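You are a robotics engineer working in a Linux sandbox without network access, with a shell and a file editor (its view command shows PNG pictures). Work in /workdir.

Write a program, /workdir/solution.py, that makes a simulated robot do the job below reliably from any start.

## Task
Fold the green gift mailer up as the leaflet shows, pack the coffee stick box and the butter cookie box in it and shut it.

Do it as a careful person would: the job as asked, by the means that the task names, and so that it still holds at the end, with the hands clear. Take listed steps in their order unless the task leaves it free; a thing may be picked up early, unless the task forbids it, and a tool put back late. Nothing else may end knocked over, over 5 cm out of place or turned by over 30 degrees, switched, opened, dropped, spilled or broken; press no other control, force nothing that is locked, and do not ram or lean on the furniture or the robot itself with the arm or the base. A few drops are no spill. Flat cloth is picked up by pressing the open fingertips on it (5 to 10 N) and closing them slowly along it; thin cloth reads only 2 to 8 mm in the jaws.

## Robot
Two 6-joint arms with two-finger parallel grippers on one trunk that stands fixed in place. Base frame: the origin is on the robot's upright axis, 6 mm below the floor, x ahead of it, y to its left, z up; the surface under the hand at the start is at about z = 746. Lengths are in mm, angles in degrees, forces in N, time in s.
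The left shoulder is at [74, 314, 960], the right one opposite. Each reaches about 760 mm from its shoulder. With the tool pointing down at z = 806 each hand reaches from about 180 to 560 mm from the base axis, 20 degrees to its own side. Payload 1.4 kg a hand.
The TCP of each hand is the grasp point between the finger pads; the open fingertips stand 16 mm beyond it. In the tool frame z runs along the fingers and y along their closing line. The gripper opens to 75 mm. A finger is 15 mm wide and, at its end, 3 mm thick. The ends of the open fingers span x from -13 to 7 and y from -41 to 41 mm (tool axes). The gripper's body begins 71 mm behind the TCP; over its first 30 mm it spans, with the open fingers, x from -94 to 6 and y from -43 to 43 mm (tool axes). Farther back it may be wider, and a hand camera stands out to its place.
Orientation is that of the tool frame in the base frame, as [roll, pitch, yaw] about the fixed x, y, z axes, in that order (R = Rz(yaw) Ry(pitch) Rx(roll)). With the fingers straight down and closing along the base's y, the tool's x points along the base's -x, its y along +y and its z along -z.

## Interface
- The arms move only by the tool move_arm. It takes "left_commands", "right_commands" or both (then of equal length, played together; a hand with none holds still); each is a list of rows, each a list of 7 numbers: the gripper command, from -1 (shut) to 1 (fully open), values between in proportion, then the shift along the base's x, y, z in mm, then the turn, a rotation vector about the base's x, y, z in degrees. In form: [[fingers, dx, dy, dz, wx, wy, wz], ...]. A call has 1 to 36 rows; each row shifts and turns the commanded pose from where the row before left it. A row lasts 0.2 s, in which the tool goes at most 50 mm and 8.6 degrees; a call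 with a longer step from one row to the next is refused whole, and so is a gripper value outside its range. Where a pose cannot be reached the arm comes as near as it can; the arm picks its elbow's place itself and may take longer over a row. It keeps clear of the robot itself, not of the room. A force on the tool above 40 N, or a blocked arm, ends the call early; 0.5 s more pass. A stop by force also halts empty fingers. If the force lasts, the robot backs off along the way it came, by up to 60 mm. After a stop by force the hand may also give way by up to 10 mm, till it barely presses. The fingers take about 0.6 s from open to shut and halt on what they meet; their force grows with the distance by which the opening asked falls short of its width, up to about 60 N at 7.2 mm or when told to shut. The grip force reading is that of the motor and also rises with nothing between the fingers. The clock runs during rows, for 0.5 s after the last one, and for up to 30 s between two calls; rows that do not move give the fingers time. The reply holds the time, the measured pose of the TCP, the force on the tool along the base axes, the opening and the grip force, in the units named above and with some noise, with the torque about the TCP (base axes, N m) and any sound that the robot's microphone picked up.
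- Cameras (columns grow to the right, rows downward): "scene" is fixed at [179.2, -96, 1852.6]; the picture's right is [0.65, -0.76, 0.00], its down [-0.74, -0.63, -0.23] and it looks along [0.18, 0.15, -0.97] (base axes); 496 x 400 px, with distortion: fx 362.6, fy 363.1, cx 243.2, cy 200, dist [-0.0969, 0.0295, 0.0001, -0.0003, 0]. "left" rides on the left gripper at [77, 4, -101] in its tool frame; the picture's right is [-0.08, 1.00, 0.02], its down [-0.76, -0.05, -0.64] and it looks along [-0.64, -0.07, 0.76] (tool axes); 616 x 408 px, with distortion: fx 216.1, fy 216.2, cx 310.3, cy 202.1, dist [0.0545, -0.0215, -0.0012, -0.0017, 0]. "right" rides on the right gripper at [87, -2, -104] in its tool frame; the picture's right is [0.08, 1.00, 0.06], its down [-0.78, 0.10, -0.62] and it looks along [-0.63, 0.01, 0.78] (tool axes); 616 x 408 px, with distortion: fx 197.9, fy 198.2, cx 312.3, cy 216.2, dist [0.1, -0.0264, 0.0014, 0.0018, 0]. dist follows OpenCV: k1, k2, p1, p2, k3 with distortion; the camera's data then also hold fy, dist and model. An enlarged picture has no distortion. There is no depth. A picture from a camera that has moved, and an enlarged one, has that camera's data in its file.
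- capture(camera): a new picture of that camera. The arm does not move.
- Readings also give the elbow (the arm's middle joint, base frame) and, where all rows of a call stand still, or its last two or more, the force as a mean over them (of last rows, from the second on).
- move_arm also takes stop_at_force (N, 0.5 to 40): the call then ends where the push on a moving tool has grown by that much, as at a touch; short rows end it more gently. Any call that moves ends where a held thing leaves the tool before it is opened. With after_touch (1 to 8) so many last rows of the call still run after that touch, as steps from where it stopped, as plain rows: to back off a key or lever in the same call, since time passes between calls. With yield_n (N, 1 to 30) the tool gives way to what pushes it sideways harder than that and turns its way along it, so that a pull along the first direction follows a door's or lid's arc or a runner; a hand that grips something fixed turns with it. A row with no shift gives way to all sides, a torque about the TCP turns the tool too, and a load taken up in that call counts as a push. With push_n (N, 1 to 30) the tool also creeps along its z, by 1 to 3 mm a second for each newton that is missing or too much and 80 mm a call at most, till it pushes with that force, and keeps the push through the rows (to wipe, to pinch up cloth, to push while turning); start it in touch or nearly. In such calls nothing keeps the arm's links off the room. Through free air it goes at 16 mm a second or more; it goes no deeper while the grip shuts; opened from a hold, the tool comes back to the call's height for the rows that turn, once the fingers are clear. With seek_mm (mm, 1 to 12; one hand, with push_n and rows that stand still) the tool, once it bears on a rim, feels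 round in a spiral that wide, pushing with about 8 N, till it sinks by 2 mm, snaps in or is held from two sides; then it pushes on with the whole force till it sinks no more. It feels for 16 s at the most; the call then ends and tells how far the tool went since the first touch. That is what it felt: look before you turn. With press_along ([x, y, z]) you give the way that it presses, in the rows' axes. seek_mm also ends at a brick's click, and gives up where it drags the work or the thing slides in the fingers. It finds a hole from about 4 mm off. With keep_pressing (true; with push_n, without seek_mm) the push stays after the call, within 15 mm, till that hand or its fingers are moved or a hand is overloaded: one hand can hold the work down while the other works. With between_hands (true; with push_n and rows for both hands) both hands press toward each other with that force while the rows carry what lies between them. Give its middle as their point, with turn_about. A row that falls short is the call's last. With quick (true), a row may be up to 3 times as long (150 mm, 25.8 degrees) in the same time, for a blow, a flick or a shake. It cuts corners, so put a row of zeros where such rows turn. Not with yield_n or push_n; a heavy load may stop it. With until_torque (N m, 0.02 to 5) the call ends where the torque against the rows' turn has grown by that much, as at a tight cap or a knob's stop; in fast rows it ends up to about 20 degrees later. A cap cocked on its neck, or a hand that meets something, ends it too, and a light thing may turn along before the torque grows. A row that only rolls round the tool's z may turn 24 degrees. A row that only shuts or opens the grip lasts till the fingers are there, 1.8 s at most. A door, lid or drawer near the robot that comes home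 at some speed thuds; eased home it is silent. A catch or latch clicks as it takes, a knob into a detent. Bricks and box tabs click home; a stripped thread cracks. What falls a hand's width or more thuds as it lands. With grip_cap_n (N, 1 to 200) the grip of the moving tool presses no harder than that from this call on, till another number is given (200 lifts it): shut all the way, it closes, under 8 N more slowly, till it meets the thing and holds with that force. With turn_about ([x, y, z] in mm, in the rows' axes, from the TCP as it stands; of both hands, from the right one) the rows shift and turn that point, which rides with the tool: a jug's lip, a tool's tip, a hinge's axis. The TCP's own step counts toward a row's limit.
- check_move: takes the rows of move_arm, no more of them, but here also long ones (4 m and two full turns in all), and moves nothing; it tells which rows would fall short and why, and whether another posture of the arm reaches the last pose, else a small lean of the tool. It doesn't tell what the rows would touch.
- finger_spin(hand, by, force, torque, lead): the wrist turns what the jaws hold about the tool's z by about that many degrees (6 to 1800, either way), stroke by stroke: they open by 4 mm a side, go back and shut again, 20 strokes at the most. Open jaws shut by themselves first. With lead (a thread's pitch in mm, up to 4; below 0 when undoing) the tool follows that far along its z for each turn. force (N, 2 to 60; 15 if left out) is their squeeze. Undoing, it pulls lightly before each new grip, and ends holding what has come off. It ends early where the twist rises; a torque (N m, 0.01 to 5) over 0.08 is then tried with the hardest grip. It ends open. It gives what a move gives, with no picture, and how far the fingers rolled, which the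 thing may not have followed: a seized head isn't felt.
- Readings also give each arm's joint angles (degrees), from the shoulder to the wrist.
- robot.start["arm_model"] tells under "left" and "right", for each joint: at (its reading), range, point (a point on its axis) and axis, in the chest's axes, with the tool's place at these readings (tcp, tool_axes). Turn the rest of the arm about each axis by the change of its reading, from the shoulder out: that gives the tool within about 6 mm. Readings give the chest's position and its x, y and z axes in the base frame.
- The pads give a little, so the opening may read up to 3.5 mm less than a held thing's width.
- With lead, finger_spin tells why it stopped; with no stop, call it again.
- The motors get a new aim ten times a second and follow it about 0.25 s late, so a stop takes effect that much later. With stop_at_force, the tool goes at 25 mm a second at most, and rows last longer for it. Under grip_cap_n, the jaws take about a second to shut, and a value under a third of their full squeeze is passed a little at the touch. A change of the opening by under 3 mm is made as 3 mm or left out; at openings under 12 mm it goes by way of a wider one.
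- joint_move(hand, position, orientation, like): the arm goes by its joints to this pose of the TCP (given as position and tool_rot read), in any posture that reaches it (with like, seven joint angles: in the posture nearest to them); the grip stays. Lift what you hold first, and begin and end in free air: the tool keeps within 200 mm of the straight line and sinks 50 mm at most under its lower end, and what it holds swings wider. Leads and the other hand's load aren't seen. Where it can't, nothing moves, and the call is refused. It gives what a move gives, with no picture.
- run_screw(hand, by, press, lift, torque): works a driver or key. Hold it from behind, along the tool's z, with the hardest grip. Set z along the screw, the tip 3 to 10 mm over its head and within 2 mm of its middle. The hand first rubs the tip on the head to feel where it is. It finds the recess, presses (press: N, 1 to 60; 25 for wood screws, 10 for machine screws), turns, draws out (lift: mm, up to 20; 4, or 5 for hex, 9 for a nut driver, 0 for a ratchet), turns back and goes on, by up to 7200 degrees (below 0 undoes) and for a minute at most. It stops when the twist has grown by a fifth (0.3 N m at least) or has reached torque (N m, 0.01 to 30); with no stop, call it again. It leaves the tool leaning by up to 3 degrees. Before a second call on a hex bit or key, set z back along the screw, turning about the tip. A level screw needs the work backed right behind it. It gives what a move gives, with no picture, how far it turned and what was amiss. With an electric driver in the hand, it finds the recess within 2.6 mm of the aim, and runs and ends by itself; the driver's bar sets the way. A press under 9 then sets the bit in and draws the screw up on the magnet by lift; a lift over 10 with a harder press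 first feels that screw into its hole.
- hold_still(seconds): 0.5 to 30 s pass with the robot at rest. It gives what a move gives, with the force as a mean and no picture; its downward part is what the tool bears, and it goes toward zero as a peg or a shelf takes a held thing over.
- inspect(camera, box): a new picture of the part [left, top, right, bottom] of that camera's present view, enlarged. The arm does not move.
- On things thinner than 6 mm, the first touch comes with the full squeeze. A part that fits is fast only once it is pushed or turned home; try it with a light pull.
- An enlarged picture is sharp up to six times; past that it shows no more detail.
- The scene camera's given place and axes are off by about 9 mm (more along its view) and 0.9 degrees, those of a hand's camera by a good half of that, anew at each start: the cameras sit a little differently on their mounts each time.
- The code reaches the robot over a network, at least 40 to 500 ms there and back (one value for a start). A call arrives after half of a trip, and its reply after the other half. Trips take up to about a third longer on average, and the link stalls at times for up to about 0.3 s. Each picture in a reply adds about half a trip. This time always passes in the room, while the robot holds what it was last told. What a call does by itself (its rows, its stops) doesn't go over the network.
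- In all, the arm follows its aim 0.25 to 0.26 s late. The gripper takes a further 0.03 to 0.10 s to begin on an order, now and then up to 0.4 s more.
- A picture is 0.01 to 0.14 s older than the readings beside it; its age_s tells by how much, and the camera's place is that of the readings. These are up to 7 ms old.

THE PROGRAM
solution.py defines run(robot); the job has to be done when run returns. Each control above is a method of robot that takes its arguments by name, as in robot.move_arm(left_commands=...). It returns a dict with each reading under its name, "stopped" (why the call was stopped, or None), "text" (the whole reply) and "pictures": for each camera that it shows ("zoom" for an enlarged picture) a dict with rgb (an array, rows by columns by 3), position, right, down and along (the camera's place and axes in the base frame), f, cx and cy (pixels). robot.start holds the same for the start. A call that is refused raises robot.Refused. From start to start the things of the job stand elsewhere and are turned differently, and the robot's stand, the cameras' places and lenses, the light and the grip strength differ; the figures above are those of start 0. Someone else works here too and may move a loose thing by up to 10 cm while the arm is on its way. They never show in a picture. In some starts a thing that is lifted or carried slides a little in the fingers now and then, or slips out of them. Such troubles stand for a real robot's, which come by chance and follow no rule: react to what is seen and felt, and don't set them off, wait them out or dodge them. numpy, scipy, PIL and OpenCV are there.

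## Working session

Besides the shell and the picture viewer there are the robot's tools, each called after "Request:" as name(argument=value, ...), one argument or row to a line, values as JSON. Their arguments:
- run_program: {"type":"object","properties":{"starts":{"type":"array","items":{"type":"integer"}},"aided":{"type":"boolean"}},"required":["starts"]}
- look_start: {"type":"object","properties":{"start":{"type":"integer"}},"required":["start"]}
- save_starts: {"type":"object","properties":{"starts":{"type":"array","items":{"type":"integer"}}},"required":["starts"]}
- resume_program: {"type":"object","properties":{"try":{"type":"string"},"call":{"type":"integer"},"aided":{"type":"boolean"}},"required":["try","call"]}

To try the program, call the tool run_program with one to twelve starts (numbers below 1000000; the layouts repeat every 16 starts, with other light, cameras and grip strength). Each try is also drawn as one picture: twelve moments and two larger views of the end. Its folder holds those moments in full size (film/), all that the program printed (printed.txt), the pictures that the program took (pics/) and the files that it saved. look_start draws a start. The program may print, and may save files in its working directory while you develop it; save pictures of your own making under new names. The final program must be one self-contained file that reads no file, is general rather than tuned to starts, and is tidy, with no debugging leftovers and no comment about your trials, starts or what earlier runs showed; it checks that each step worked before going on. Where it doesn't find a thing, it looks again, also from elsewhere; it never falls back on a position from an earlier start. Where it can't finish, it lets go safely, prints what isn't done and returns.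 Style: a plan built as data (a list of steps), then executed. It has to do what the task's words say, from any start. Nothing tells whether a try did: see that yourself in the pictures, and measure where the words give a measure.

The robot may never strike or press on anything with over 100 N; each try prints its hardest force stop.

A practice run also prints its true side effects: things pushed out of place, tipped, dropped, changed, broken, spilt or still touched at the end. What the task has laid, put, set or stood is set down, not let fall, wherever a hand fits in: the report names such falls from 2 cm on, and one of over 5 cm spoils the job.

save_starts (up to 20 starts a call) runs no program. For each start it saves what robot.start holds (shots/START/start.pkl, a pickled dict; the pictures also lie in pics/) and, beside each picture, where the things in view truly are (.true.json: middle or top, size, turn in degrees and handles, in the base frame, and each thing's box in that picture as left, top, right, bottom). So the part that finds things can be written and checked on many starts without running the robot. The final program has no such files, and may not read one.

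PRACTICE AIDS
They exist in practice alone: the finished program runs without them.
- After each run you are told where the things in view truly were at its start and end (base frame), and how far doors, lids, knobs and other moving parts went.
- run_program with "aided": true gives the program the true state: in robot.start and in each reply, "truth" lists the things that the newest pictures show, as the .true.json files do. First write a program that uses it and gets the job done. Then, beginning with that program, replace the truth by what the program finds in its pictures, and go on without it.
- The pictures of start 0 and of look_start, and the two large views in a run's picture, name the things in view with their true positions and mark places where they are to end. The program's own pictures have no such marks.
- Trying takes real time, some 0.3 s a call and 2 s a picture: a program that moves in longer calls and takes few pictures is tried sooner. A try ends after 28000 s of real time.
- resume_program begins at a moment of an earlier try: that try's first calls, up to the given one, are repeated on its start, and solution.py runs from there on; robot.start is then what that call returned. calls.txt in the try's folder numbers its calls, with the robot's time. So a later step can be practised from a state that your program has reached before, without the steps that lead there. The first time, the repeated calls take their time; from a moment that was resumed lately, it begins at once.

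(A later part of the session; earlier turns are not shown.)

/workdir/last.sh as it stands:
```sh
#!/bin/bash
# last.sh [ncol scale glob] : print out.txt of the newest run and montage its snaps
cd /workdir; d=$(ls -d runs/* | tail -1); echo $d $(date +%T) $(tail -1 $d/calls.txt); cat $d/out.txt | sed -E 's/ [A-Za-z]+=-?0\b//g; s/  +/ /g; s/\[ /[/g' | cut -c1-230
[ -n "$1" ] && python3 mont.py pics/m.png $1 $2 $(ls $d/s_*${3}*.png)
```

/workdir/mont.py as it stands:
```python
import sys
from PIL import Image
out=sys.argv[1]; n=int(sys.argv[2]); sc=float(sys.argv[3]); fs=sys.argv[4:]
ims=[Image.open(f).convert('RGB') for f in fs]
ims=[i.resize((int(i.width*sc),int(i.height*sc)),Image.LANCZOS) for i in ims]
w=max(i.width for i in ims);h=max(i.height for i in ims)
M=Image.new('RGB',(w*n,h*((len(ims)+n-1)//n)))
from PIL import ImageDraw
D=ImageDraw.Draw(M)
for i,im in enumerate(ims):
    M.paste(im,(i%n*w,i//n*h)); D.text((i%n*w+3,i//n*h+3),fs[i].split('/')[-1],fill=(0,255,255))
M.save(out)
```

```bash
cd /workdir && cat dev/arms.py dev/calib.py dev/devtools.py
```

```text
# ---------------------------------------------------------------- the arms

TIP = vec(0, 0, 16)
WIDE = 75.0
EASY = vec(0, 30, 100, 45, 90, 0)


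class Trouble(Exception):
    """A step did not work."""


def carried(R, offset):
    """Turns a twist in the axes R, about a point `offset` short of the tool, into the tool's own twist."""
    A = np.zeros((6, 6))
    A[:3, :3] = A[3:, 3:] = R
    A[:3, 3:] = np.radians(np.cross(R.T, offset)).T
    return A


def between(a, b, share):
    """The pose part way from a to b, with the fingertips on a straight line."""
    R = turn(turn_of(b[:3, :3] @ a[:3, :3].T) * share) @ a[:3, :3]
    return pose(R, (1 - share) * apply(a, TIP) + share * apply(b, TIP) - R @ TIP)


def rows_needed(a, b, speed, spin=7.0):
    far = max(np.linalg.norm(b[:3, 3] - a[:3, 3]), np.linalg.norm(apply(b, TIP) - apply(a, TIP)))
    return max(1, math.ceil(far / speed - 1e-6), math.ceil(np.linalg.norm(twist_between(a, b)[3:]) / spin - 1e-6))


class Station:
    """Where a hand is to be: its pose, its opening (None keeps it) and the force with which a point of it pushes."""

    def __init__(self, T, gap=None, force=(0, 0, 0), point=TIP):
        self.T, self.gap = T, gap
        self.push = np.r_[force, cross(T[:3, :3] @ np.asarray(point, float), force)]

    def toward(self, goal, share):
        gap = self.gap if goal.gap is None else self.gap + (goal.gap - self.gap) * share
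        station = Station(between(self.T, goal.T, share), gap)
        station.push = self.push + (goal.push - self.push) * share
        return station

    def rows_to(self, goal, speed):
        """The rows that it takes to the goal. The soft joints need some 6 mm of command for each newton."""
        return max(rows_needed(self.T, goal.T, speed), math.ceil(abs(self.toward(goal, 1).gap - self.gap) / 25),
                   math.ceil(np.linalg.norm((goal.push - self.push)[:3] * vec(6, 6, 2.5)) / max(speed, 16) - 1e-6))


class Arm:
    """One arm. Its readings are corrected by a linear model of its errors, which is learnt from pictures."""
    SPREAD = np.r_[[2.0] * 6, [1.5] * 3, [0.7] * 3, [12.0] * 3, [1.5] * 3, 0.15, 0.15, 0.6, 1.2, [0.8] * 6]
    STIFFNESS = vec(80, 80, 80, 10, 10, 10) * 1000

    def __init__(self, start, side):
        self.side, self.chain = side, Chain(start, side)
        self.forget()
        self.update(start)
        self.eye = inv(self.reading) @ View(start["pictures"][side]).given
        self.sent, self.station, self.trim = self.reading, Station(self.reading, WIDE), np.zeros(6)

    @property
    def aim(self):
        return self.station.T

    def forget(self):
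        self.certainty, self.evidence = np.diag(self.SPREAD ** -2), np.zeros(len(self.SPREAD))
        self.errors = np.zeros(len(self.SPREAD))

    def update(self, reply):
        def get(name):
            return reply[f"{self.side}_{name}"]

        self.reading = pose(Rot.from_euler("xyz", get("tool_rot"), degrees=True).as_matrix(), get("position"))
        self.q = np.array(get("joint angles"))[Chain.USED]
        self.opening, self.force = get("opening"), np.array(get("contact_force"))

    def terms(self, q):
        """How the tool's pose changes with each error: joint zeros, hand, mount, sag and joint scales."""
        T, J = self.chain.jacobian(q)
        _, points, directions = self.chain.forward(q)
        weights = [((points[1] + points[2]) / 2, 12, 1), ((points[2] + points[3]) / 2, 9, 2), (points[3], 4, 2),
                   (apply(T, (-44, 0, -170)), 7, 4), (apply(T, (-40, 0, -90)), 7, 5)]
        load = [sum(directions[j] @ cross(p - points[j], -Z) * w for p, w, last in weights if last >= j) / 1000
                for j in range(6)]
        return np.hstack([J, carried(T[:3, :3], np.zeros(3)), carried(np.eye(3), T[:3, 3] - vec(400, 0, 750)),
                          (J * load)[:, 1:5], J * (q - EASY) / 100])

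    def learn(self, seen, certainty, q, reading):
        """Takes in that the camera was seen at a pose, when the arm read as given."""
        tool = seen @ inv(self.eye)
        A = carried(np.eye(3), tool[:3, 3] - seen[:3, 3])
        doubt = 0.15 * A @ np.linalg.inv(certainty + 1e-4 * np.eye(6)) @ A.T + np.diag([0.16] * 3 + [0.01] * 3)
        terms = self.terms(q)
        weighted = terms.T @ np.linalg.inv(doubt)
        self.certainty = self.certainty + weighted @ terms
        self.evidence = self.evidence + weighted @ twist_between(reading, tool)
        self.errors = np.linalg.solve(self.certainty, self.evidence)

    @property
    def tool(self):
        return nudged(self.reading, self.terms(self.q) @ self.errors)

    def order_for(self, station, q):
        """The pose to command so that the tool stands and pushes as the station says, and its joint angles."""
        q, _ = self.chain.solve(station.T, q)
        q, _ = self.chain.solve(nudged(station.T, -self.terms(q) @ self.errors), q)
        _, J = self.chain.jacobian(q)
        torque = np.degrees(J[:3]).T @ station.push[:3] + J[3:].T @ station.push[3:]
        bent = q + self.trim + np.degrees(torque / self.STIFFNESS)
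        return self.chain.forward(np.clip(bent, self.chain.low, self.chain.high))[0], q

    def compliance(self):
        """How far the fingertips give way, in mm for each newton."""
        T, points, directions = self.chain.forward(self.q)
        J = np.cross(directions, apply(T, TIP) - points).T
        return (J / self.STIFFNESS) @ J.T

    def reaches(self, T, margin=3):
        q, _ = self.chain.solve(T, EASY)
        q, miss = self.chain.solve(nudged(T, -self.terms(q) @ self.errors), q)
        return miss < 0.5 and (q > self.chain.low + margin).all() and (q < self.chain.high - margin).all()

    def pieces(self):
        """The arm and hand as convex pieces in the base frame."""
        _, points, _ = self.chain.forward(self.q)
        ball = np.array([unit((x, y, z)) for x in (-1, 0, 1) for y in (-1, 0, 1) for z in (-1, 0, 1) if x or y or z])
        tool = self.tool
        bend = points[2] + 60 * unit(cross(points[3] - points[2], cross(Z, points[3] - points[0])))
        links = [(points[0], points[1], 55), (points[1], points[2], 48), (points[2], bend, 48), (bend, points[3], 45),
                 (points[3], points[4], 42)]
        return ([np.vstack([a + r * ball, b + r * ball]) for a, b, r in links]
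                + [apply(tool, piece) for piece in hand_pieces(self.opening)])


class Body:
    """Both arms and the cameras."""

    def __init__(self, robot):
        self.robot = robot
        self.arms = {side: Arm(robot.start, side) for side in SIDES}
        self.scene = View(robot.start["pictures"]["scene"])
        self.sounds = []

    def play(self, paths, most=None, **options):
        """Plays, for each hand named, a list of stations, one for each row."""
        count = max(len(path) for path in paths.values())
        most = most or (2 if any(station.push.any() for path in paths.values() for station in path) else 36)
        for first in range(0, count, most):
            call = {}
            for side, path in paths.items():
                arm, rows = self.arms[side], []
                q = arm.q
                for k in range(first, min(first + most, count)):
                    arm.station = path[min(k, len(path) - 1)]
                    order, q = arm.order_for(arm.station, q)
                    step = twist_between(arm.sent, order)
                    step /= max(1, np.linalg.norm(step[:3]) / 49, np.linalg.norm(step[3:]) / 8.4)
                    arm.sent = nudged(arm.sent, step)
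                    rows.append([float(np.clip(2 * arm.station.gap / WIDE - 1, -1, 1)), *step.tolist()])
                call[f"{side}_commands"] = rows
            reply = self.robot.move_arm(**call, **options)
            self.take(reply)
            short = [key for key in reply if "out of reach" in key]
            if reply["stopped"] or short:
                for side in paths:
                    arm = self.arms[side]
                    arm.sent, arm.station, arm.trim = arm.reading, Station(arm.tool, arm.station.gap), np.zeros(6)
                raise Trouble(f"a move ended early: {reply['stopped'] or short[0]}")

    def wait(self, seconds):
        self.take(self.robot.hold_still(seconds=seconds))

    def take(self, reply):
        self.reply = reply
        for arm in self.arms.values():
            arm.update(reply)

    def move(self, speed=20.0, squeeze=None, **ways):
        """Takes the hands named through their stations together, at up to `speed` mm a row."""
        paths = {side: [self.arms[side].station] for side in ways}
        for k in range(max(len(way) for way in ways.values())):
            goals = {side: way[min(k, len(way) - 1)] for side, way in ways.items()}
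            count = max(paths[side][-1].rows_to(goal, speed) for side, goal in goals.items())
            for side, goal in goals.items():
                last = paths[side][-1]
                paths[side] += [last.toward(goal, i / count) for i in range(1, count + 1)]
        self.play({side: path[1:] for side, path in paths.items()}, **({"grip_cap_n": squeeze} if squeeze else {}))

    def settle(self, *sides, within=0.8, tries=3):
        """Trims the commands of hands in free air till they stand where they are aimed."""
        for _ in range(tries):
            sides = [side for side in sides
                     if np.abs(apply(self.arms[side].tool, TIP) - apply(self.arms[side].aim, TIP)).max() > within]
            if not sides:
                return
            for side in sides:
                arm = self.arms[side]
                J = arm.chain.jacobian(arm.q)[1] * vec(1, 1, 1, 0.7, 0.7, 0.7)[:, None]
                off = twist_between(arm.tool, arm.aim) * vec(1, 1, 1, 0.7, 0.7, 0.7)
                step = np.linalg.solve(J.T @ J + 0.1 * np.eye(6), J.T @ off)
                arm.trim = np.clip(arm.trim + 0.85 * step, -2.5, 2.5)
            self.move(**{side: [self.arms[side].station] for side in sides})

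    def hand_view(self, side):
        arm = self.arms[side]
        view = View(self.robot.capture(camera=side)["pictures"][side])
        view.place = arm.tool @ arm.eye
        view.block([apply(arm.tool, piece) for piece in hand_pieces(arm.opening)], 4)
        view.block(self.arms[other(side)].pieces(), 5)
        return view

    def scene_view(self, points=None):
        """A picture from the scene camera, enlarged to show just these points if any are given."""
        if points is None:
            view = View(self.robot.capture(camera="scene")["pictures"]["scene"])
        else:
            pixels, size = self.scene.project(points), vec(*self.scene.rgb.shape[1::-1])
            low = np.clip(pixels.min(0), 0, size - 30)
            box = [*low.tolist(), *np.clip(pixels.max(0), low + 30, size).tolist()]
            view = View(self.robot.inspect(camera="scene", box=[round(v) for v in box])["pictures"]["zoom"])
        view.place = self.scene.place
        for arm in self.arms.values():
            view.block(arm.pieces(), 4)
        return view


def other(side):
    return SIDES[side == "left"]


def sign(side):
    return 1 if side == "left" else -1


def tip_at(point, z=-Z, x=-X, tip=TIP):
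    """The tool's pose with its fingers along z, its camera toward x and the given point of the hand at `point`."""
    R = axes(z, x)
    return pose(R, np.asarray(point, float) - R @ np.asarray(tip, float))


# ---------------------------------------------------------------- finding the blank and calibrating on it

TABLE_GUESS = 744.0


def from_above(view, image, height, low, high, cell):
    """An image of the view laid onto a level plane (rows along x, columns along y), and where that is valid."""
    x, y = np.meshgrid(np.arange(low[0], high[0], cell), np.arange(low[1], high[1], cell), indexing="ij")
    pixels = view.project(np.stack([x, y, np.full(x.shape, height)], -1))
    return sample(image, pixels), view.inside(pixels) & (sample(view.blocked, pixels, cv2.INTER_NEAREST) == 0)


def search_blank(view, height):
    """The pose at which the flat blank best covers the green in a picture, and how well (1 at best)."""
    cell, low, radius = 5.0, vec(-100, -800), 62
    colours, valid = from_above(view, view.smooth, height, low, (1100, 800), cell)
    green = (np.where(greenness(colours) > GREEN, 1, -1) * valid).astype(np.float32)
    best = (-np.inf, None)
    for yaw in range(-180, 180, 3):
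        T = pose(turn(Z * yaw)) @ pose(p=(-60, 0, 0))
        shape = np.zeros((2 * radius + 1,) * 2, np.uint8)
        for panel in PANELS.values():
            corners = (apply(T, panel.outline)[:, 1::-1] / cell + radius) * 16
            cv2.fillConvexPoly(shape, np.round(corners).astype(np.int32), 1, shift=4)
        template = 2.0 * shape - cv2.dilate(shape, np.ones((9, 9), np.uint8))
        _, score, _, (column, row) = cv2.minMaxLoc(cv2.matchTemplate(green, template.astype(np.float32), cv2.TM_CCORR))
        if score / np.abs(template).sum() > best[0]:
            best = (score / np.abs(template).sum(), pose(p=(*(low + cell * vec(row + radius, column + radius)), height)) @ T)
    return best[1], best[0]


def find_fingertip(view, tip, root):
    """The pixel of the dark finger's end near `tip`; `root` is a pixel farther up that finger."""
    length = np.linalg.norm(tip - root)
    ahead = (tip - root) / length
    across = vec(-ahead[1], ahead[0])
    a, b = np.meshgrid(np.arange(-1.2 * length, 0.9 * length, 0.5), np.arange(-length, length, 0.5), indexing="ij")
    light = sample(view.smooth, tip + a[..., None] * ahead + b[..., None] * across)[..., 1]
    dark = light < (np.percentile(light, 3) + np.median(light)) / 2
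    count, labels, stats, _ = cv2.connectedComponentsWithStats(dark.astype(np.uint8))
    if count < 2:
        return None
    finger = labels == 1 + stats[1:, cv2.CC_STAT_AREA].argmax()
    end = a[finger].max()
    if end > 0.8 * length or not finger[0].any():
        return None
    return tip + end * ahead + b[finger & (a > end - 0.1 * length)].mean() * across


def seen_tips(opening):
    return np.array([(5.6, s * (opening / 2 + 1.1), 15.6) for s in (1, -1)])


def place_eye(body, side):
    """Finds the hand camera's place on the hand from where it sees the open fingertips. Tells whether it did."""
    arm = body.arms[side]
    tips = seen_tips(arm.opening)
    whole = View(body.robot.start["pictures"][side])
    whole.place = arm.eye
    pixels = whole.project(tips)
    box = [round(v) for v in (*(pixels.min(0) - 28), *(pixels.max(0) + 28))]
    view = View(body.robot.inspect(camera=side, box=box)["pictures"]["zoom"])
    view.place = arm.eye
    found = [find_fingertip(view, a, b) for a, b in zip(view.project(tips), view.project(tips - 22 * Z))]
    if any(pixel is None for pixel in found):
        return None
    rays = view.rays(found) @ arm.eye[:3, :3].T
    flat = [np.eye(3) - np.outer(unit(ray), unit(ray)) for ray in rays]
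    place = np.linalg.solve(sum(flat), sum(F @ tip for F, tip in zip(flat, tips)))
    if np.linalg.norm(flat[0] @ (tips[0] - place)) > 1.2 or np.linalg.norm(place - arm.eye[:3, 3]) > 15:
        return None
    return place


def parked(side):
    return tip_at((250, sign(side) * 480, 930))


def find_blank(body):
    """The flat blank's pose. The scene camera's place is corrected to agree with it."""
    place, score = search_blank(body.scene_view(), TABLE_GUESS)
    view = body.scene_view(apply(place, np.vstack([panel.outline for panel in PANELS.values()])))
    given = view.place
    fit_camera(view, frames(place, {}), [60, 60, 30, 0.01, 0.01, 4])
    place = given @ inv(view.place) @ place
    place = pose(turn(Z * heading(place)), place[:3, 3])
    view.place = given
    share, _ = fit_camera(view, frames(place, {}), [30, 30, 30, 2, 2, 2], (5, 3, 3))
    body.scene.place = view.place
    say('blank', place[:3, 3], heading(place), score, share)
    return place


def heading(T):
    return math.degrees(math.atan2(T[1, 0], T[0, 0]))


def looking_poses(arm, place, count):
    """Poses over the blank, with the camera toward it, that differ as much as possible in what they tell."""
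    rng, poses = np.random.default_rng(1), []
    outline = apply(place, np.vstack([panel.points[panel.cut] for panel in PANELS.values()]))
    for _ in range(1500):
        point = apply(place, (rng.uniform(-110, 130), sign(arm.side) * rng.uniform(-40, 170), rng.uniform(75, 130)))
        R = turn((rng.uniform(-45, 45), rng.uniform(-40, 35), 0)) @ turn(Z * rng.uniform(-150, 150))
        T = tip_at(point, R @ -Z, R @ -X)
        q = apply(inv(T @ arm.eye), outline)
        shown = (np.abs(q[:, 0]) < 1.2 * q[:, 2]) & (q[:, 1] > -0.85 * q[:, 2]) & (q[:, 1] < 0.3 * q[:, 2])
        lowest = apply(T, np.vstack(hand_pieces(WIDE) + [arm.eye[None, :3, 3]]))[:, 2].min() - place[2, 3]
        if shown.mean() > 0.55 and lowest > 45:
            q, miss = arm.chain.solve(T, EASY)
            if miss < 0.5 and (q > arm.chain.low + 8).all() and (q < arm.chain.high - 8).all() and q[2] > 40:
                poses.append((T, q, arm.terms(q) * vec(2, 2, 2, 8, 8, 8)[:, None]))
        if len(poses) == 70:
            break
    chosen, certainty = [], np.diag(arm.SPREAD ** -2)
    for _ in range(min(count, len(poses))):
        T, q, A = poses.pop(int(np.argmax([np.linalg.slogdet(certainty + A.T @ A)[1] for _, _, A in poses])))
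        chosen.append((T, q))
        certainty = certainty + A.T @ A
    route, q = [], arm.q
    while chosen:
        T, q = chosen.pop(int(np.argmin([np.linalg.norm(to - q) for _, to in chosen])))
        route.append(T)
    return route


def swing(body, floor, **goals):
    """Takes hands to poses far off by turning their joints evenly, the fingertips no lower than `floor`."""
    ways = {}
    for side, station in goals.items():
        arm = body.arms[side]
        goal, gap = station.T, arm.station.toward(station, 1).gap
        first, last = arm.chain.solve(arm.aim, arm.q)[0], arm.chain.solve(goal, EASY)[0]
        ways[side] = (arm, first, last, goal, gap)
    count = max(rows_needed(arm.aim, goal, 45) for arm, _, _, goal, _ in ways.values())
    while True:
        paths = {}
        for side, (arm, first, last, goal, gap) in ways.items():
            poses = [arm.chain.forward(first + (last - first) * k / count)[0] for k in range(1, count)]
            lowest = min(floor, apply(arm.aim, TIP)[2], apply(goal, TIP)[2])
            paths[side] = [arm.aim] + [pose(p=Z * max(0, lowest - apply(T, TIP)[2])) @ T for T in poses] + [goal]
        if count > 90 or all(rows_needed(a, b, 46, 7.8) == 1 for path in paths.values() for a, b in zip(path, path[1:])):
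            break
        count += 1 + count // 8
    body.play({side: [Station(T, ways[side][4]) for T in path[1:]] for side, path in paths.items()})


def calibrate(body, side, place):
    """Learns one arm's errors from its camera's pictures of the flat blank."""
    arm, sights, eyes = body.arms[side], [], []
    arm.forget()
    for T in looking_poses(arm, place, 11):
        swing(body, place[2, 3] + 75, **{side: Station(T, WIDE)})
        body.move(**{side: [Station(T)]})
        view = body.hand_view(side)
        before = view.place
        share, certainty = fit_camera(view, frames(place, {}), [15, 15, 15, 4, 4, 4], (40, 30, 30, 20, 12, 8, 5, 3, 3))
        say(side, round(share, 2), twist_between(before @ inv(arm.eye), view.place @ inv(arm.eye)), twist_between(arm.sent, arm.reading))
        if share > 0.3:
            sights.append((view.place, certainty, arm.q, arm.reading))
            arm.learn(*sights[-1])
        view.place = arm.eye
        around = view.project(seen_tips(arm.opening))[:, None] + [(u, v) for u in (-16, 0, 16) for v in (-18, -10)] 
        beside = view.project(seen_tips(arm.opening))[:, None] + [(-20, 5), (20, 5)]
        light = sample(view.smooth, np.concatenate([around, beside], 1))[..., 1]
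        if len(eyes) < 3 and (light.min(1) > np.maximum(0.75 * light.max(1), 55)).all():
            eyes += [eye for eye in [place_eye(body, side)] if eye is not None]
    say('eyes', np.array(eyes) - arm.eye[:3, 3])
    arm.eye[:3, 3] = np.median(eyes, 0)
    arm.forget()
    for sight in sights:
        arm.learn(*sight)
    swing(body, place[2, 3] + 75, **{side: Station(parked(side), WIDE)})

import pickle, time, base64, zlib, traceback
np.set_printoptions(precision=1,suppress=True,linewidth=200)
_OUT=None; DEV={'truth':{},'n':0,'log':[],'t0':time.time()}
def say(*a):
    global _OUT
    if _OUT is None: _OUT=open('out.txt','w')
    print(f"[{DEV['n']}]",*[round(x,2) if isinstance(x,float) else x for x in a],file=_OUT,flush=True)
STD=('position','tool_rot','contact_force','ft_torque','opening','gripper_force','joint angles','elbow','mean force','axes','z of','time','text','pictures','stopped','truth','taken','enlarged')
class Spy:
    def __init__(s,robot): s._r=robot; s.start=robot.start; s.Refused=robot.Refused
    def __getattr__(s,n):
        f=getattr(s._r,n)
        def g(**k):
            r=f(**k); DEV['n']+=1
            if n not in('inspect','capture'):
                ex={k:v for k,v in r.items() if not k.endswith(STD)}
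                if r['stopped'] or ex: say('NOTE',r['stopped'],ex)
            else:
                DEV['last']={t['name'].replace('green gift mailer','').strip():t for t in r.get('truth') or []}
                DEV['truth'].update(DEV['last']); DEV['pic']=list(r['pictures'].values())[0]
            return r
        return g
SHORT={'front wall':'front','back wall':'back','tuck flap':'tuck','lid':'lid'}
for _s in SIDES: SHORT.update({f'{_s} outer wall':f'{_s} outer',f'{_s} wall top':f'{_s} top',f'{_s} inner wall':f'{_s} inner',f'{_s} lid wing':f'{_s} wing',f'{_s} front ear':f'{_s} front ear',f'{_s} back ear':f'{_s} back ear'})
def brief(A): return ' '.join(f"{n.replace('left ','L').replace('right ','R').replace('front ear','fe').replace('back ear','be')}={A[n]:.0f}" for n in CREASES if n in A)
def true_angles(T): return {SHORT[n]:t['now'] for n,t in T.items() if n in SHORT}
def snap(body,place,tag,cams=('scene',),at=(20,0,30),half=190):
    DEV['truth']={}; vs=[]
    for c in cams:
        v=body.scene_view(apply(place,vec(*at)+half*0.75*np.array([(1,0,0),(-1,0,0),(0,1,0),(0,-1,0),(0,0,.8)]))) if c=='scene' else body.hand_view(c)
        cv2.imwrite(f"s_{DEV['n']:04d}_{tag}_{c[0]}.png",(255*(v.rgb/255)**0.7).astype('uint8')[...,::-1]); vs.append((c,DEV['pic'],v.place,np.packbits(v.blocked)))
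    T=DEV['truth']; m=T.get('',{})
    say('SNAP',tag,m.get('centre'),m.get('yaw'),m.get('tilt'),brief(true_angles(T)))
    DEV['log'].append(dict(tag=tag,views=vs,truth=T,place=place,n=DEV['n']))
def where(body,place,side):
    a=body.arms[side]; B=inv(place)
    say('  ',side,'tip',apply(B@a.tool,TIP),'aim',apply(B@a.aim,TIP),'F',B[:3,:3]@a.force,'open',a.opening,'q',a.q.round().astype(int))
def checkpoint(name,body,**more):
    r=body.robot; body.robot=None
    keep=(body.scene.rgb,body.scene.smooth); body.scene.rgb=body.scene.rgb*0; body.scene.smooth=None
    pics={k:{**p,'rgb':p['rgb']*0} for k,p in r.start['pictures'].items()}
    open(f'ck_{name}.pkl','wb').write(zlib.compress(pickle.dumps(plain(dict(body=body,pics=pics,**more)))))
    body.robot=r; body.scene.rgb,body.scene.smooth=keep
    say('CHECKPOINT',name,'call',DEV['n'],'time',body.reply['time'],'real',round(time.time()-DEV['t0']))
def plain(o):
    if isinstance(o,dict): return {k:plain(v) for k,v in o.items()}
    if type(o).__name__ in globals() and hasattr(o,'__dict__'): return {'__c':type(o).__name__,**plain(o.__dict__)}
    return o
def unplain(o):
    if isinstance(o,dict):
        d={k:unplain(v) for k,v in o.items() if k!='__c'}
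        if '__c' in o:
            x=object.__new__(globals()[o['__c']]); x.__dict__.update(d); return x
        return d
    return o
def restore(robot):
    d=unplain(pickle.loads(zlib.decompress(base64.b64decode(CK))))
    d['body'].robot=robot
    for a in d['body'].arms.values():
        if 'station' not in a.__dict__: a.station=Station(a.__dict__['aim'],a.__dict__['gap']); a.chain=Chain(ARM0,a.side) if 'ARM0' in globals() else a.chain
    if 'left_position' in robot.start: d['body'].take(robot.start)
    robot.start={**robot.start,'pictures':d['pics']}
    return d
def run(robot):
    try: main(Spy(robot))
    except Exception: say(traceback.format_exc())
    say('END real',round(time.time()-DEV['t0']))
    pickle.dump(DEV['log'],open('log.pkl','wb'))
def refit(body,place):
    v=body.scene_view(apply(place, np.vstack([panel.outline for panel in PANELS.values()]))); g=v.place
    fit_camera(v, frames(place, {}), [60, 60, .01, 0.01, 0.01, 4])
    return g@inv(v.place)@place

def true_place(T):
    m=T['']; P=pose(turn(Z*(m['yaw']+90)),m['centre'])
    A,B=[vec(0,0),vec(4,0)*0],[m['centre'][:2]]*2
    pl=frames(np.eye(4),true_angles(T))
    for n,t in T.items():
        if n in SHORT and all(a in true_angles(T) for a in ancestors(SHORT[n])) and ('outer' in n or n in('front wall','back wall') or 'top' in n or 'inner' in n):
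            A.append(apply(pl[SHORT[n]],PANELS[SHORT[n]].pivot)[:2]); B.append(t['pivot'][:2])
    A,B=np.array(A),np.array(B)
    if len(A)>3:
        a,b=A-A.mean(0),B-B.mean(0); h=math.degrees(math.atan2((a[:,0]*b[:,1]-a[:,1]*b[:,0]).sum(),(a*b).sum()))
        R=turn(Z*h); P=pose(R,(*(B.mean(0)-R[:2,:2]@A.mean(0)),m['centre'][2]))
    return P
def peek(job,tag,cams=("scene",),half=200,at=(20,0,30),update=True,set=None):
    snap(job.body,job.place,tag,cams,at,half); T=DEV['truth']
    if '' in T and update:
        P=true_place(T)
        if not hasattr(job,'corr'): job.corr=job.place@inv(P)
        P=job.corr@P; P[2,3]=job.place[2,3]; job.place=P
    job.angles.update(true_angles(T)); DEV['log'][-1].update(place=job.place,angles=dict(job.angles))
def resume(robot):
    d=restore(robot)
    if 'job' not in d:
        job=Job(d['body'],d['place']); peek(job,'start'); return job
    job=d['job']; job.body=d['body']; job.__dict__.setdefault('holding',{}); job.__dict__.setdefault('pinched',{}); job.angles={**dict.fromkeys(CREASES,0.),**job.angles}; return job
def keep(job,name):
    b=job.body; job.body=None; checkpoint(name,b,job=job); job.body=b
```

```bash
cd /workdir && cat dev/fold.py dev/steps.py dev/e8.py
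```

```text
# ---------------------------------------------------------------- working on the mailer

CORNER = vec(6, 0, 16)
PRESS, HOLD = 15.0, 18.0


def bearing(degrees):
    return vec(cos(degrees), sin(degrees), 0)


def attitude(camera, lean=0.0, toward=X, tilt=0.0):
    """Tool axes: fingers down, the hand's top leaning toward its camera and then tilted toward another side."""
    return turn(cross(Z, toward) * tilt) @ turn(cross(Z, camera) * lean) @ axes(-Z, camera)


def finger(R, toward, gap, x=CORNER[0]):
    """The end of the finger that stands on the given side, in the tool frame."""
    return vec(x, np.sign(R[:, 1] @ toward) * (gap / 2 + 1.1), TIP[2])


class Hinge:
    """Polar places about a crease: `out` points along the panel at no angle, `up` the way that it folds."""

    def __init__(self, origin, out, up):
        self.origin, self.out, self.up = np.asarray(origin, float), out, up

    def along(self, angle):
        return cos(angle) * self.out + sin(angle) * self.up

    def ahead(self, angle):
        return self.along(angle + 90)

    def point(self, angle, radius, behind=HALF):
        return self.origin + radius * self.along(angle) - behind * self.ahead(angle)

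    def angle_of(self, point):
        return math.degrees(math.atan2((point - self.origin) @ self.up, (point - self.origin) @ self.out))


class Job:
    """The robot at the mailer. Places and forces are given in the mailer's frame."""

    def __init__(self, body, place):
        self.body, self.place, self.angles = body, place, dict.fromkeys(CREASES, 0.0)
        self.holding, self.pinched = {}, {}

    def at(self, point, R, gap=None, force=(0, 0, 0), tip=CORNER):
        T = self.place @ pose(R, np.asarray(point, float) - R @ tip)
        return Station(T, gap, self.place[:3, :3] @ np.asarray(force, float), tip)

    def tip(self, side, tip=CORNER):
        return apply(inv(self.place) @ self.body.arms[side].tool, tip)

    def move(self, side, stations, speed=20.0, **options):
        self.body.move(speed, **options, **{side: stations})

    def reach(self, side, station, height):
        """Takes a free hand over the given height to above a station, and then down to it."""
        arm, level = self.body.arms[side], self.place[2, 3] + height

        def raised(T, gap):
            return Station(pose(p=Z * max(0, level - apply(T, TIP)[2])) @ T, gap)

        if apply(arm.aim, TIP)[2] < level - 1:
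            self.move(side, [raised(arm.aim, None)], 30)
        arm.trim = np.zeros(6)
        swing(self.body, level, **{side: raised(station.T, station.gap)})
        self.move(side, [station], 25)
        self.body.settle(side)

    def aside(self, side, height=100):
        self.reach(side, self.at((-40, sign(side) * 230, 130), attitude(-X, 10, sign(side) * Y, 10)), height)

    def hold(self, side, point, height, R=None):
        """Presses the mailer onto the table, the hand tilted out of the other one's way."""
        point, R = vec(*point, HALF), attitude(-X, 0, sign(side) * Y, 36) if R is None else R
        self.reach(side, self.at(point + 7 * Z, R, 0, tip=TIP), height)
        self.holding = {side: self.at(point - 2 * Z, R, 0, -HOLD * Z, TIP)}
        self.move(side, [self.at(point - 2 * Z, R, tip=TIP), self.holding[side]], 5)

    def push(self, side, station, speed):
        """Moves a hand that pushes on the mailer. If the other one holds it down, that one leans against the push."""
        held = self.holding.get(other(side))
        brace = {other(side): [Station(held.T, None, held.push[:3] - vec(0.6, 0.6, 0) * station.push[:3])]} if held else {}
        self.body.move(speed, **{side: [station]}, **brace)

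    def let_go(self, side, gap=None, rise=30):
        self.holding.pop(side, None)
        T = self.body.arms[side].tool
        self.move(side, [Station(T)])
        self.move(side, [Station(T, gap), Station(T @ pose(p=-Z * rise))], 12)

    def follow(self, side, path, speed=9.0, more=0.5):
        """Pushes along a path of (point, axes, opening, tip, way, expected force), harder where the hand lags."""
        arm = self.body.arms[side]
        for point, R, gap, tip, way, force in path:
            self.push(side, self.at(point, R, gap, max(force + more, 0) * way, tip), speed)
            push = self.place[:3, :3] @ way
            lag = (point - self.tip(side, tip)) @ way
            say('  fol', point, self.tip(side, tip) - point, force + more, inv(self.place)[:3, :3] @ arm.force, arm.opening, self.tip(other(side), TIP))
            more = float(np.clip(more + 0.7 * lag / (push @ arm.compliance() @ push), -3, 3))
        return more

    def pry(self, side, hinge, length, rest, camera, lean, tilt, height):
        """Lifts a panel with one hand: one finger presses beside the crease, the other takes the cut edge along."""
        span = length * cos(rest) + HALF * sin(rest)
        gap = min(WIDE, span + 20)
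        heel = hinge.origin + (span + 3.4 - gap) * hinge.out + HALF * Z

        def station(angle, rise, press=0.0, share=0.0, asked=gap, width=gap):
            R = attitude(camera, lean, -hinge.out, angle)
            tip = finger(R, -hinge.out, width)
            return Station(self.at(heel + rise * Z, R, tip=tip).T, asked, -press * Z, tip * vec(1, 1 - 2 * share, 1))

        self.reach(side, station(-4.5, 8), height)
        self.move(side, [station(-4.5, 0), station(-3.5, -1, PRESS, 0.25)], 4)
        self.move(side, [station(-3.5, -1, PRESS, 0.15, span - 6, gap - 5)] * 2, squeeze=10)
        self.body.wait(0.5)
        say('  caught', self.body.arms[side].opening - span)
        self.body.play({side: [station(a, -1, PRESS, -0.1, span - 6, gap - 5 - a / 10) for a in np.linspace(1, tilt, 9)]}, 36)
        self.move(side, [station(tilt, -1, 5), station(tilt, 0), station(tilt - 10, 15)])

    def fold_over(self, side, hinge, length, rest, camera, lean, tilt, most, wait, height):
        """Gets the shut fingers behind a raised edge and folds its panel nearly flat, so that it springs back upright."""
        R = attitude(camera, lean, hinge.out, tilt)
        tip = finger(R, -hinge.out, 2.2)

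        def place(angle, back=0.0):
            point = hinge.point(angle, length) + back * hinge.out - 15 * hinge.along(max(angle, 79.5 - tilt))
            return vec(*point[:2], max(point[2], 2))

        self.reach(side, self.at(place(rest, 9 + 15 * sin(10 + tilt)), R, 0, tip=tip), height)
        self.follow(side, [(place(a), R, 0, tip, hinge.ahead(a), most * (a - rest) / (165 - rest))
                           for a in np.linspace(rest, 165, 11)])
        self.push(side, self.at(place(170), R, force=-(most + 2) * Z, tip=tip), 9)
        self.body.wait(wait)
        peek(self, 'over', (side,), update=False)
        self.move(side, [self.at(place(165), R, tip=tip)])
        self.move(side, [self.at(place(a), R, tip=tip) for a in (145, 125, 105, 85, 70)], 12)

    def pinch(self, side, panel, grip, height):
        """Takes a panel by its faces. `grip` is the tool's pose on the flat blank."""
        T = frames(self.place, self.angles)[panel] @ grip
        self.reach(side, Station(T @ pose(p=-45 * Z), 30), height)
        self.move(side, [Station(T, 30)], 15)
        self.body.settle(side)
        self.move(side, [Station(T, 0)] * 3, squeeze=60)
        self.body.wait(0.5)
        self.pinched[side] = (panel, grip)
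        say('   pinched', self.body.arms[side].opening)

    def bend(self, side, goals, press, on):
        """Takes the pinched panel along as creases turn to their goals, and presses a point of the floor onto the table."""
        panel, grip = self.pinched[side]

        def station(share):
            T = frames(self.place, {n: a + (goals.get(n, a) - a) * share for n, a in self.angles.items()})[panel] @ grip
            return Station(T, 0, -press * Z, apply(inv(T) @ self.place, (*on, 0)))

        count = max(math.ceil(sum(abs(goal - self.angles[name]) for name, goal in goals.items()) / 6), 1)
        self.move(side, [station(0)])
        self.body.play({side: [station(k / count) for k in range(1, count + 1)]}, 36)
        self.angles.update(goals)

    def fold_front_ear(self, side):
        """Rolls the hand with a pinched front ear, so far that the ear springs back to a right angle."""
        s, ear = sign(side), f"{side} front ear"
        wall, arm = self.angles["front"], self.body.arms[side]

        def possible(grip, angle):
            return arm.reaches(frames(self.place, {"front": 84, ear: angle})[ear] @ grip)

        grips = [tip_at((-54 - 28, s * (85 + 38), 0), X, way * Y) for way in (-s, s)]
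        grip = grips[0] if possible(grips[0], self.angles[ear]) else grips[1]
        most = max(angle for angle in range(42, 163, 4) if possible(grip, angle))
        self.pinch(side, ear, grip, 80)
        self.bend(side, {"front": 80}, 8, (-50, s * 55))
        self.bend(side, {ear: most}, 8, (-50, s * 55))
        self.body.wait(3)
        peek(self, 'ear', (side, 'scene'), update=False)
        self.bend(side, {ear: 0.58 * most}, 8, (-50, s * 55))
        self.bend(side, {"front": min(wall, 88)}, 4, (-50, s * 55))
        self.let_go(side, 30, 55)

    def raise_back(self, last):
        """Raises the back wall hand over hand by its standing ears. The hand `last` is left holding it."""
        for k, (side, lean, goal) in enumerate(((last, 5, 27), (other(last), 7, 60), (last, 11, 87))):
            s, ear, lean = sign(side), f"{side} back ear", lean - self.angles["back"]
            self.pinch(side, ear, tip_at((54 + 28, s * (85 + 30), 0), vec(sin(lean), -s * cos(lean), 0), -X, (-3, 0, 5)), 90)
            self.bend(side, {ear: 90}, 6, (45, s * 70))
            if k:
                self.let_go(other(side), 30, 60)
            self.bend(side, {"back": goal}, 8, (45, s * 70))
            peek(self, 'back')

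    def roll_side(self, side):
        """Curls a side flap up and over the ears with one finger, and pinches the double wall till its tabs are in."""
        s = sign(side)
        outer = Hinge((-15, s * 88, 0), s * Y, Z)

        def step(wall, curl, tilt, gap):
            whole = wall + curl
            crease = outer.point(wall, 63.2, 0) + 6.9 * outer.along(wall + curl / 2)
            point = crease + 60 * outer.along(whole) - 2.5 * outer.ahead(whole) - 17 * outer.along(max(whole, 79.5 - tilt))
            R = attitude(-X, 28, s * Y, tilt)
            way = outer.ahead(min(whole, 180))
            return vec(*point[:2], max(point[2], 2)), R, gap, finger(R, -s * Y, gap), way, whole / 80

        a = self.angles
        wall, curl = a[f"{side} outer"], a[f"{side} top"] + a[f"{side} inner"]
        point, R, _, tip = step(wall, curl, 30, 0)[:4]
        self.reach(side, self.at(point + 20 * s * Y, R, 0, tip=tip), 90)
        path = [step(wall + (88 - wall) * k, curl + (75 - curl) * k, 30, 0) for k in np.linspace(0, 1, 11)]
        path += [step(90, 90, 25, 66)]
        more = self.follow(side, path, 14)
        peek(self, 'level', (side, 'scene'), update=False)
        path = [step(90, curl, tilt, gap) for curl, tilt, gap in ((105, 15, 58), (120, 5, 49), (135, 0, 41), (150, 0, 32))]
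        self.follow(side, path, 6, more)
        peek(self, 'down', (side, 'scene'), update=False)
        R = attitude(-X, 28)
        for gap in (24, 16, 8, 0):
            self.move(side, [self.at((-15, s * 90.6, 22), R, gap, tip=finger(R, s * Y, max(gap, 10)))] * 2, 6, squeeze=20)
            say(gap, self.body.arms[side].opening)
            peek(self, 'pinch', (side,), update=False)
        self.let_go(side, 30, 60)
FRONT=Hinge((-54,-28,0),-X,Z)
def s_front_pry(job):
    job.aside('left')
    for k in range(3):
        if job.angles['front']>20: break
        job.pry('right',FRONT,62.6,job.angles['front'],-Y,25,35,45); peek(job,'pried',set={'front':job.angles['front']+13})
def s_front(job):
    job.aside('right')
    job.hold('left',(28,-20),40)
    job.fold_over('right',FRONT,62.6,job.angles['front'],-Y,35,10,7,1,60); job.let_go('right',rise=40); job.aside('right'); job.let_go('left'); job.aside('left')
    peek(job,'front',('scene','right'),set={'front':90})
def s_fear(job,side):
    n=f'{side} front ear'
    for k in range(3):
        if job.angles[n]>75: break
        assert job.angles['front']>70
        job.fold_front_ear(side); peek(job,'fear',('scene',side))
    job.aside(side)
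def s_bear(job,side):
    s=sign(side); n=f'{side} back ear'; ear=Hinge((76,s*85,0),s*Y,Z)
    for k in range(3):
        if job.angles[n]>12: break
        job.pry(side,ear,49.3,job.angles[n],-X,15,42,80); peek(job,'pried',(side,'scene'),set={n:20})
    job.aside(side)
    job.hold(other(side),(40,-25*s),80,attitude(-s*Y,30))
    job.fold_over(side,ear,49.3,job.angles[n],-X,12,20,3.5,3,80)
    job.let_go(side,rise=50); job.aside(side); job.let_go(other(side),rise=50); job.aside(other(side))
    peek(job,'bear',(side,'scene'),set={n:100})
def s_back(job,side):
    job.lift_back(side,5,45,92)
    peek(job,'lifted',update=False)
    job.bend(side,{'back':0.56*job.angles['back']-6},6,(45,sign(side)*70))
    job.let_go(side,30,50); peek(job,'back')
def s_side_pry(job,side):
    s=sign(side)
    job.pry(side,Hinge((0,s*151.2,0),s*Y,Z),67,0,-X,20,45,80); peek(job,'pried',(side,'scene'),set={f'{side} top':9,f'{side} inner':9})
    job.aside(side)
def main(robot):
    job=resume(robot); job.angles['back']=0; job.place=job.place@pose(p=(-2,0,0))
    job.raise_back('right'); job.aside('left'); job.bend('right',{},10,(30,-50)); peek(job,'held'); keep(job,'held')
    job.roll_side('left'); peek(job,'rolled',('scene','left')); keep(job,'rolled')
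```

```bash
cd /workdir && ./last.sh 3 0.8 | tail -50; ls runs/034_start15/s_*
```

```text
runs/034_start15 15:58:53 659 726.7 s capture
[11] pinched 2.1
[16] SNAP back [345.0, 14.0, 750.0] -93.0 0 front=88 back=26 Lbe=100 Linner=14 Rfe=89 Rbe=89 Router=1 Rinner=1
[26] pinched 2.1
[33] SNAP back [345.0, 14.0, 750.0] -93.0 0 back=60 Lfe=89 Lbe=89 Linner=14 Rfe=89 Rbe=89 Router=1
[43] pinched 2.1
[50] SNAP back [345.0, 14.0, 750.0] -93.0 0 back=87 Lfe=89 Lbe=89 Rfe=89 Rbe=89 Router=1 Rinner=1 Rwing=-1
[57] SNAP held [345.0, 14.0, 750.0] -93.0 0 front=88 back=87 lid=-2 Linner=14 Rfe=89 Rbe=88 Router=1 Rinner=1 Rwing=-1
[57] CHECKPOINT held call 57 time 695.3 real 286
[62] fol [-15. 205.9 2. ] [3.7 7.2 0.7] 0.67 [-4.4 7.7 7. ] 0.0 [28.3 -88.1 16.3]
[63] fol [-15. 199.7 25.8] [3.2 5.7 -3.3] 1.1 [-0.1 1.9 -2. ] 0.0 [28.2 -89. 16.1]
[64] fol [-15. 188.2 49.5] [3.3 -0.4 -0.3] 2.31 [-0.3 3. -1. ] 0.0 [28.2 -89. 16.1]
[65] fol [-15. 174.2 68.2] [3.5 -3.3 1.4] 2.5 [0.2 1.6 -3.7] 0.0 [28.2 -89. 16.1]
[66] fol [-15. 158.2 82.6] [3.5 -1.3 -0.6] 2.16 [1. 2. -1.7] 0.0 [28.2 -89. 16.1]
[67] fol [-15. 139.9 93.2] [3.3 -1.6 -0.8] 2.17 [0.5 2.4 -0.9] 0.0 [28.2 -88.9 16.1]
[68] fol [-15. 120.1 99.5] [1.9 -1.7 -1.3] 2.05 [0.4 2.1 -2.8] 0.0 [28.2 -88.9 16.1]
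[69] fol [-15. 99.9 101.6] [-0.8 0.7 -2.1] 1.75 [-0.9 2.9 1.7] 0.0 [28.2 -89. 16.1]
[70] fol [-15. 80.2 99.4] [-2.2 1.1 -5. ] 1.79 [-4.5 2. 0.8] 0.0 [28.2 -88.9 16.1]
[71] fol [-15. 61.9 93.3] [-1.6 4.2 -4.3] 0.94 [-2.9 4. 2.4] 0.0 [28.2 -88.9 16.1]
[72] fol [-15. 45.8 83.7] [0.2 7. -4.7] 0.65 [-1.5 2.4 4.5] 0.0 [28.2 -88.9 16.1]
[74] fol [-15. 40.1 70.6] [9.1 -23.2 28.2] 0.33 [-3.3 -1.4 9.5] 65.0 [28.1 -88.7 16. ]
[76] SNAP level [348.0, 13.0, 750.0] -94.0 0 front=88 back=87 Lfe=89 Lbe=90 Louter=75 Ltop=71 Linner=43 Rfe=89 Rbe=87 Router=1
[77] fol [-15. 40.3 58.7] [9. -22.5 24.7] 4.14 [-3.2 0.2 13.4] 58.0 [28.2 -88.8 16.1]
[78] fol [-15. 43.5 47.3] [10.1 -21. 22.2] 5.62 [-6. -0.5 16.5] 48.6 [28.1 -88.7 16. ]
[79] fol [-15. 49.5 37.2] [11. -20.5 25.1] 5.81 [-6.7 0.3 18.9] 41.1 [28.2 -88.7 16. ]
[80] fol [-15. 57.7 29. ] [11.9 -21.6 29.1] 6.0 [-7.4 -2.2 24.8] 32.0 [28.1 -88.7 15.9]
[82] SNAP down [348.0, 13.0, 750.0] -95.0 0 front=88 back=87 Lfe=91 Lbe=91 Louter=80 Ltop=34 Linner=90 Rfe=89 Rbe=87 Router=1 Rwing=-2
[84] 24 23.4
[85] SNAP pinch [348.0, 13.0, 750.0] -95.0 0 front=88 back=87 lid=-2 Lfe=91 Lbe=91 Louter=81 Ltop=31 Linner=95 Rfe=89 Rbe=87 Router=1
[86] 16 15.6
[87] SNAP pinch [348.0, 13.0, 750.0] -95.0 0 front=88 back=87 lid=-2 Lfe=91 Lbe=90 Louter=82 Ltop=30 Linner=97 Rfe=89 Rbe=87 Router=1
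[88] 8 7.8
[89] SNAP pinch [348.0, 13.0, 750.0] -95.0 0 front=88 back=87 lid=-2 Lfe=90 Lbe=90 Louter=82 Ltop=31 Linner=96 Rfe=89 Rbe=87 Router=1
[90] 0 0.0
[91] SNAP pinch [348.0, 13.0, 750.0] -95.0 0 front=88 back=87 lid=-2 Lfe=89 Lbe=89 Louter=82 Ltop=32 Linner=95 Rfe=89 Rbe=87 Router=1
[95] SNAP rolled [348.0, 13.0, 750.0] -95.0 0 front=88 back=87 Lfe=88 Lbe=88 Ltop=37 Linner=55 Rfe=89 Rbe=87 Router=1 Rwing=-2
[95] CHECKPOINT rolled call 95 time 726.5 real 364
[95] END real 364
runs/034_start15/s_0016_back_s.png
runs/034_start15/s_0033_back_s.png
runs/034_start15/s_0050_back_s.png
runs/034_start15/s_0057_held_s.png
runs/034_start15/s_0075_level_l.png
runs/034_start15/s_0076_level_s.png
runs/034_start15/s_0081_down_l.png
runs/034_start15/s_0082_down_s.png
runs/034_start15/s_0085_pinch_l.png
runs/034_start15/s_0087_pinch_l.png
runs/034_start15/s_0089_pinch_l.png
runs/034_start15/s_0091_pinch_l.png
runs/034_start15/s_0094_rolled_s.png
runs/034_start15/s_0095_rolled_l.png
```

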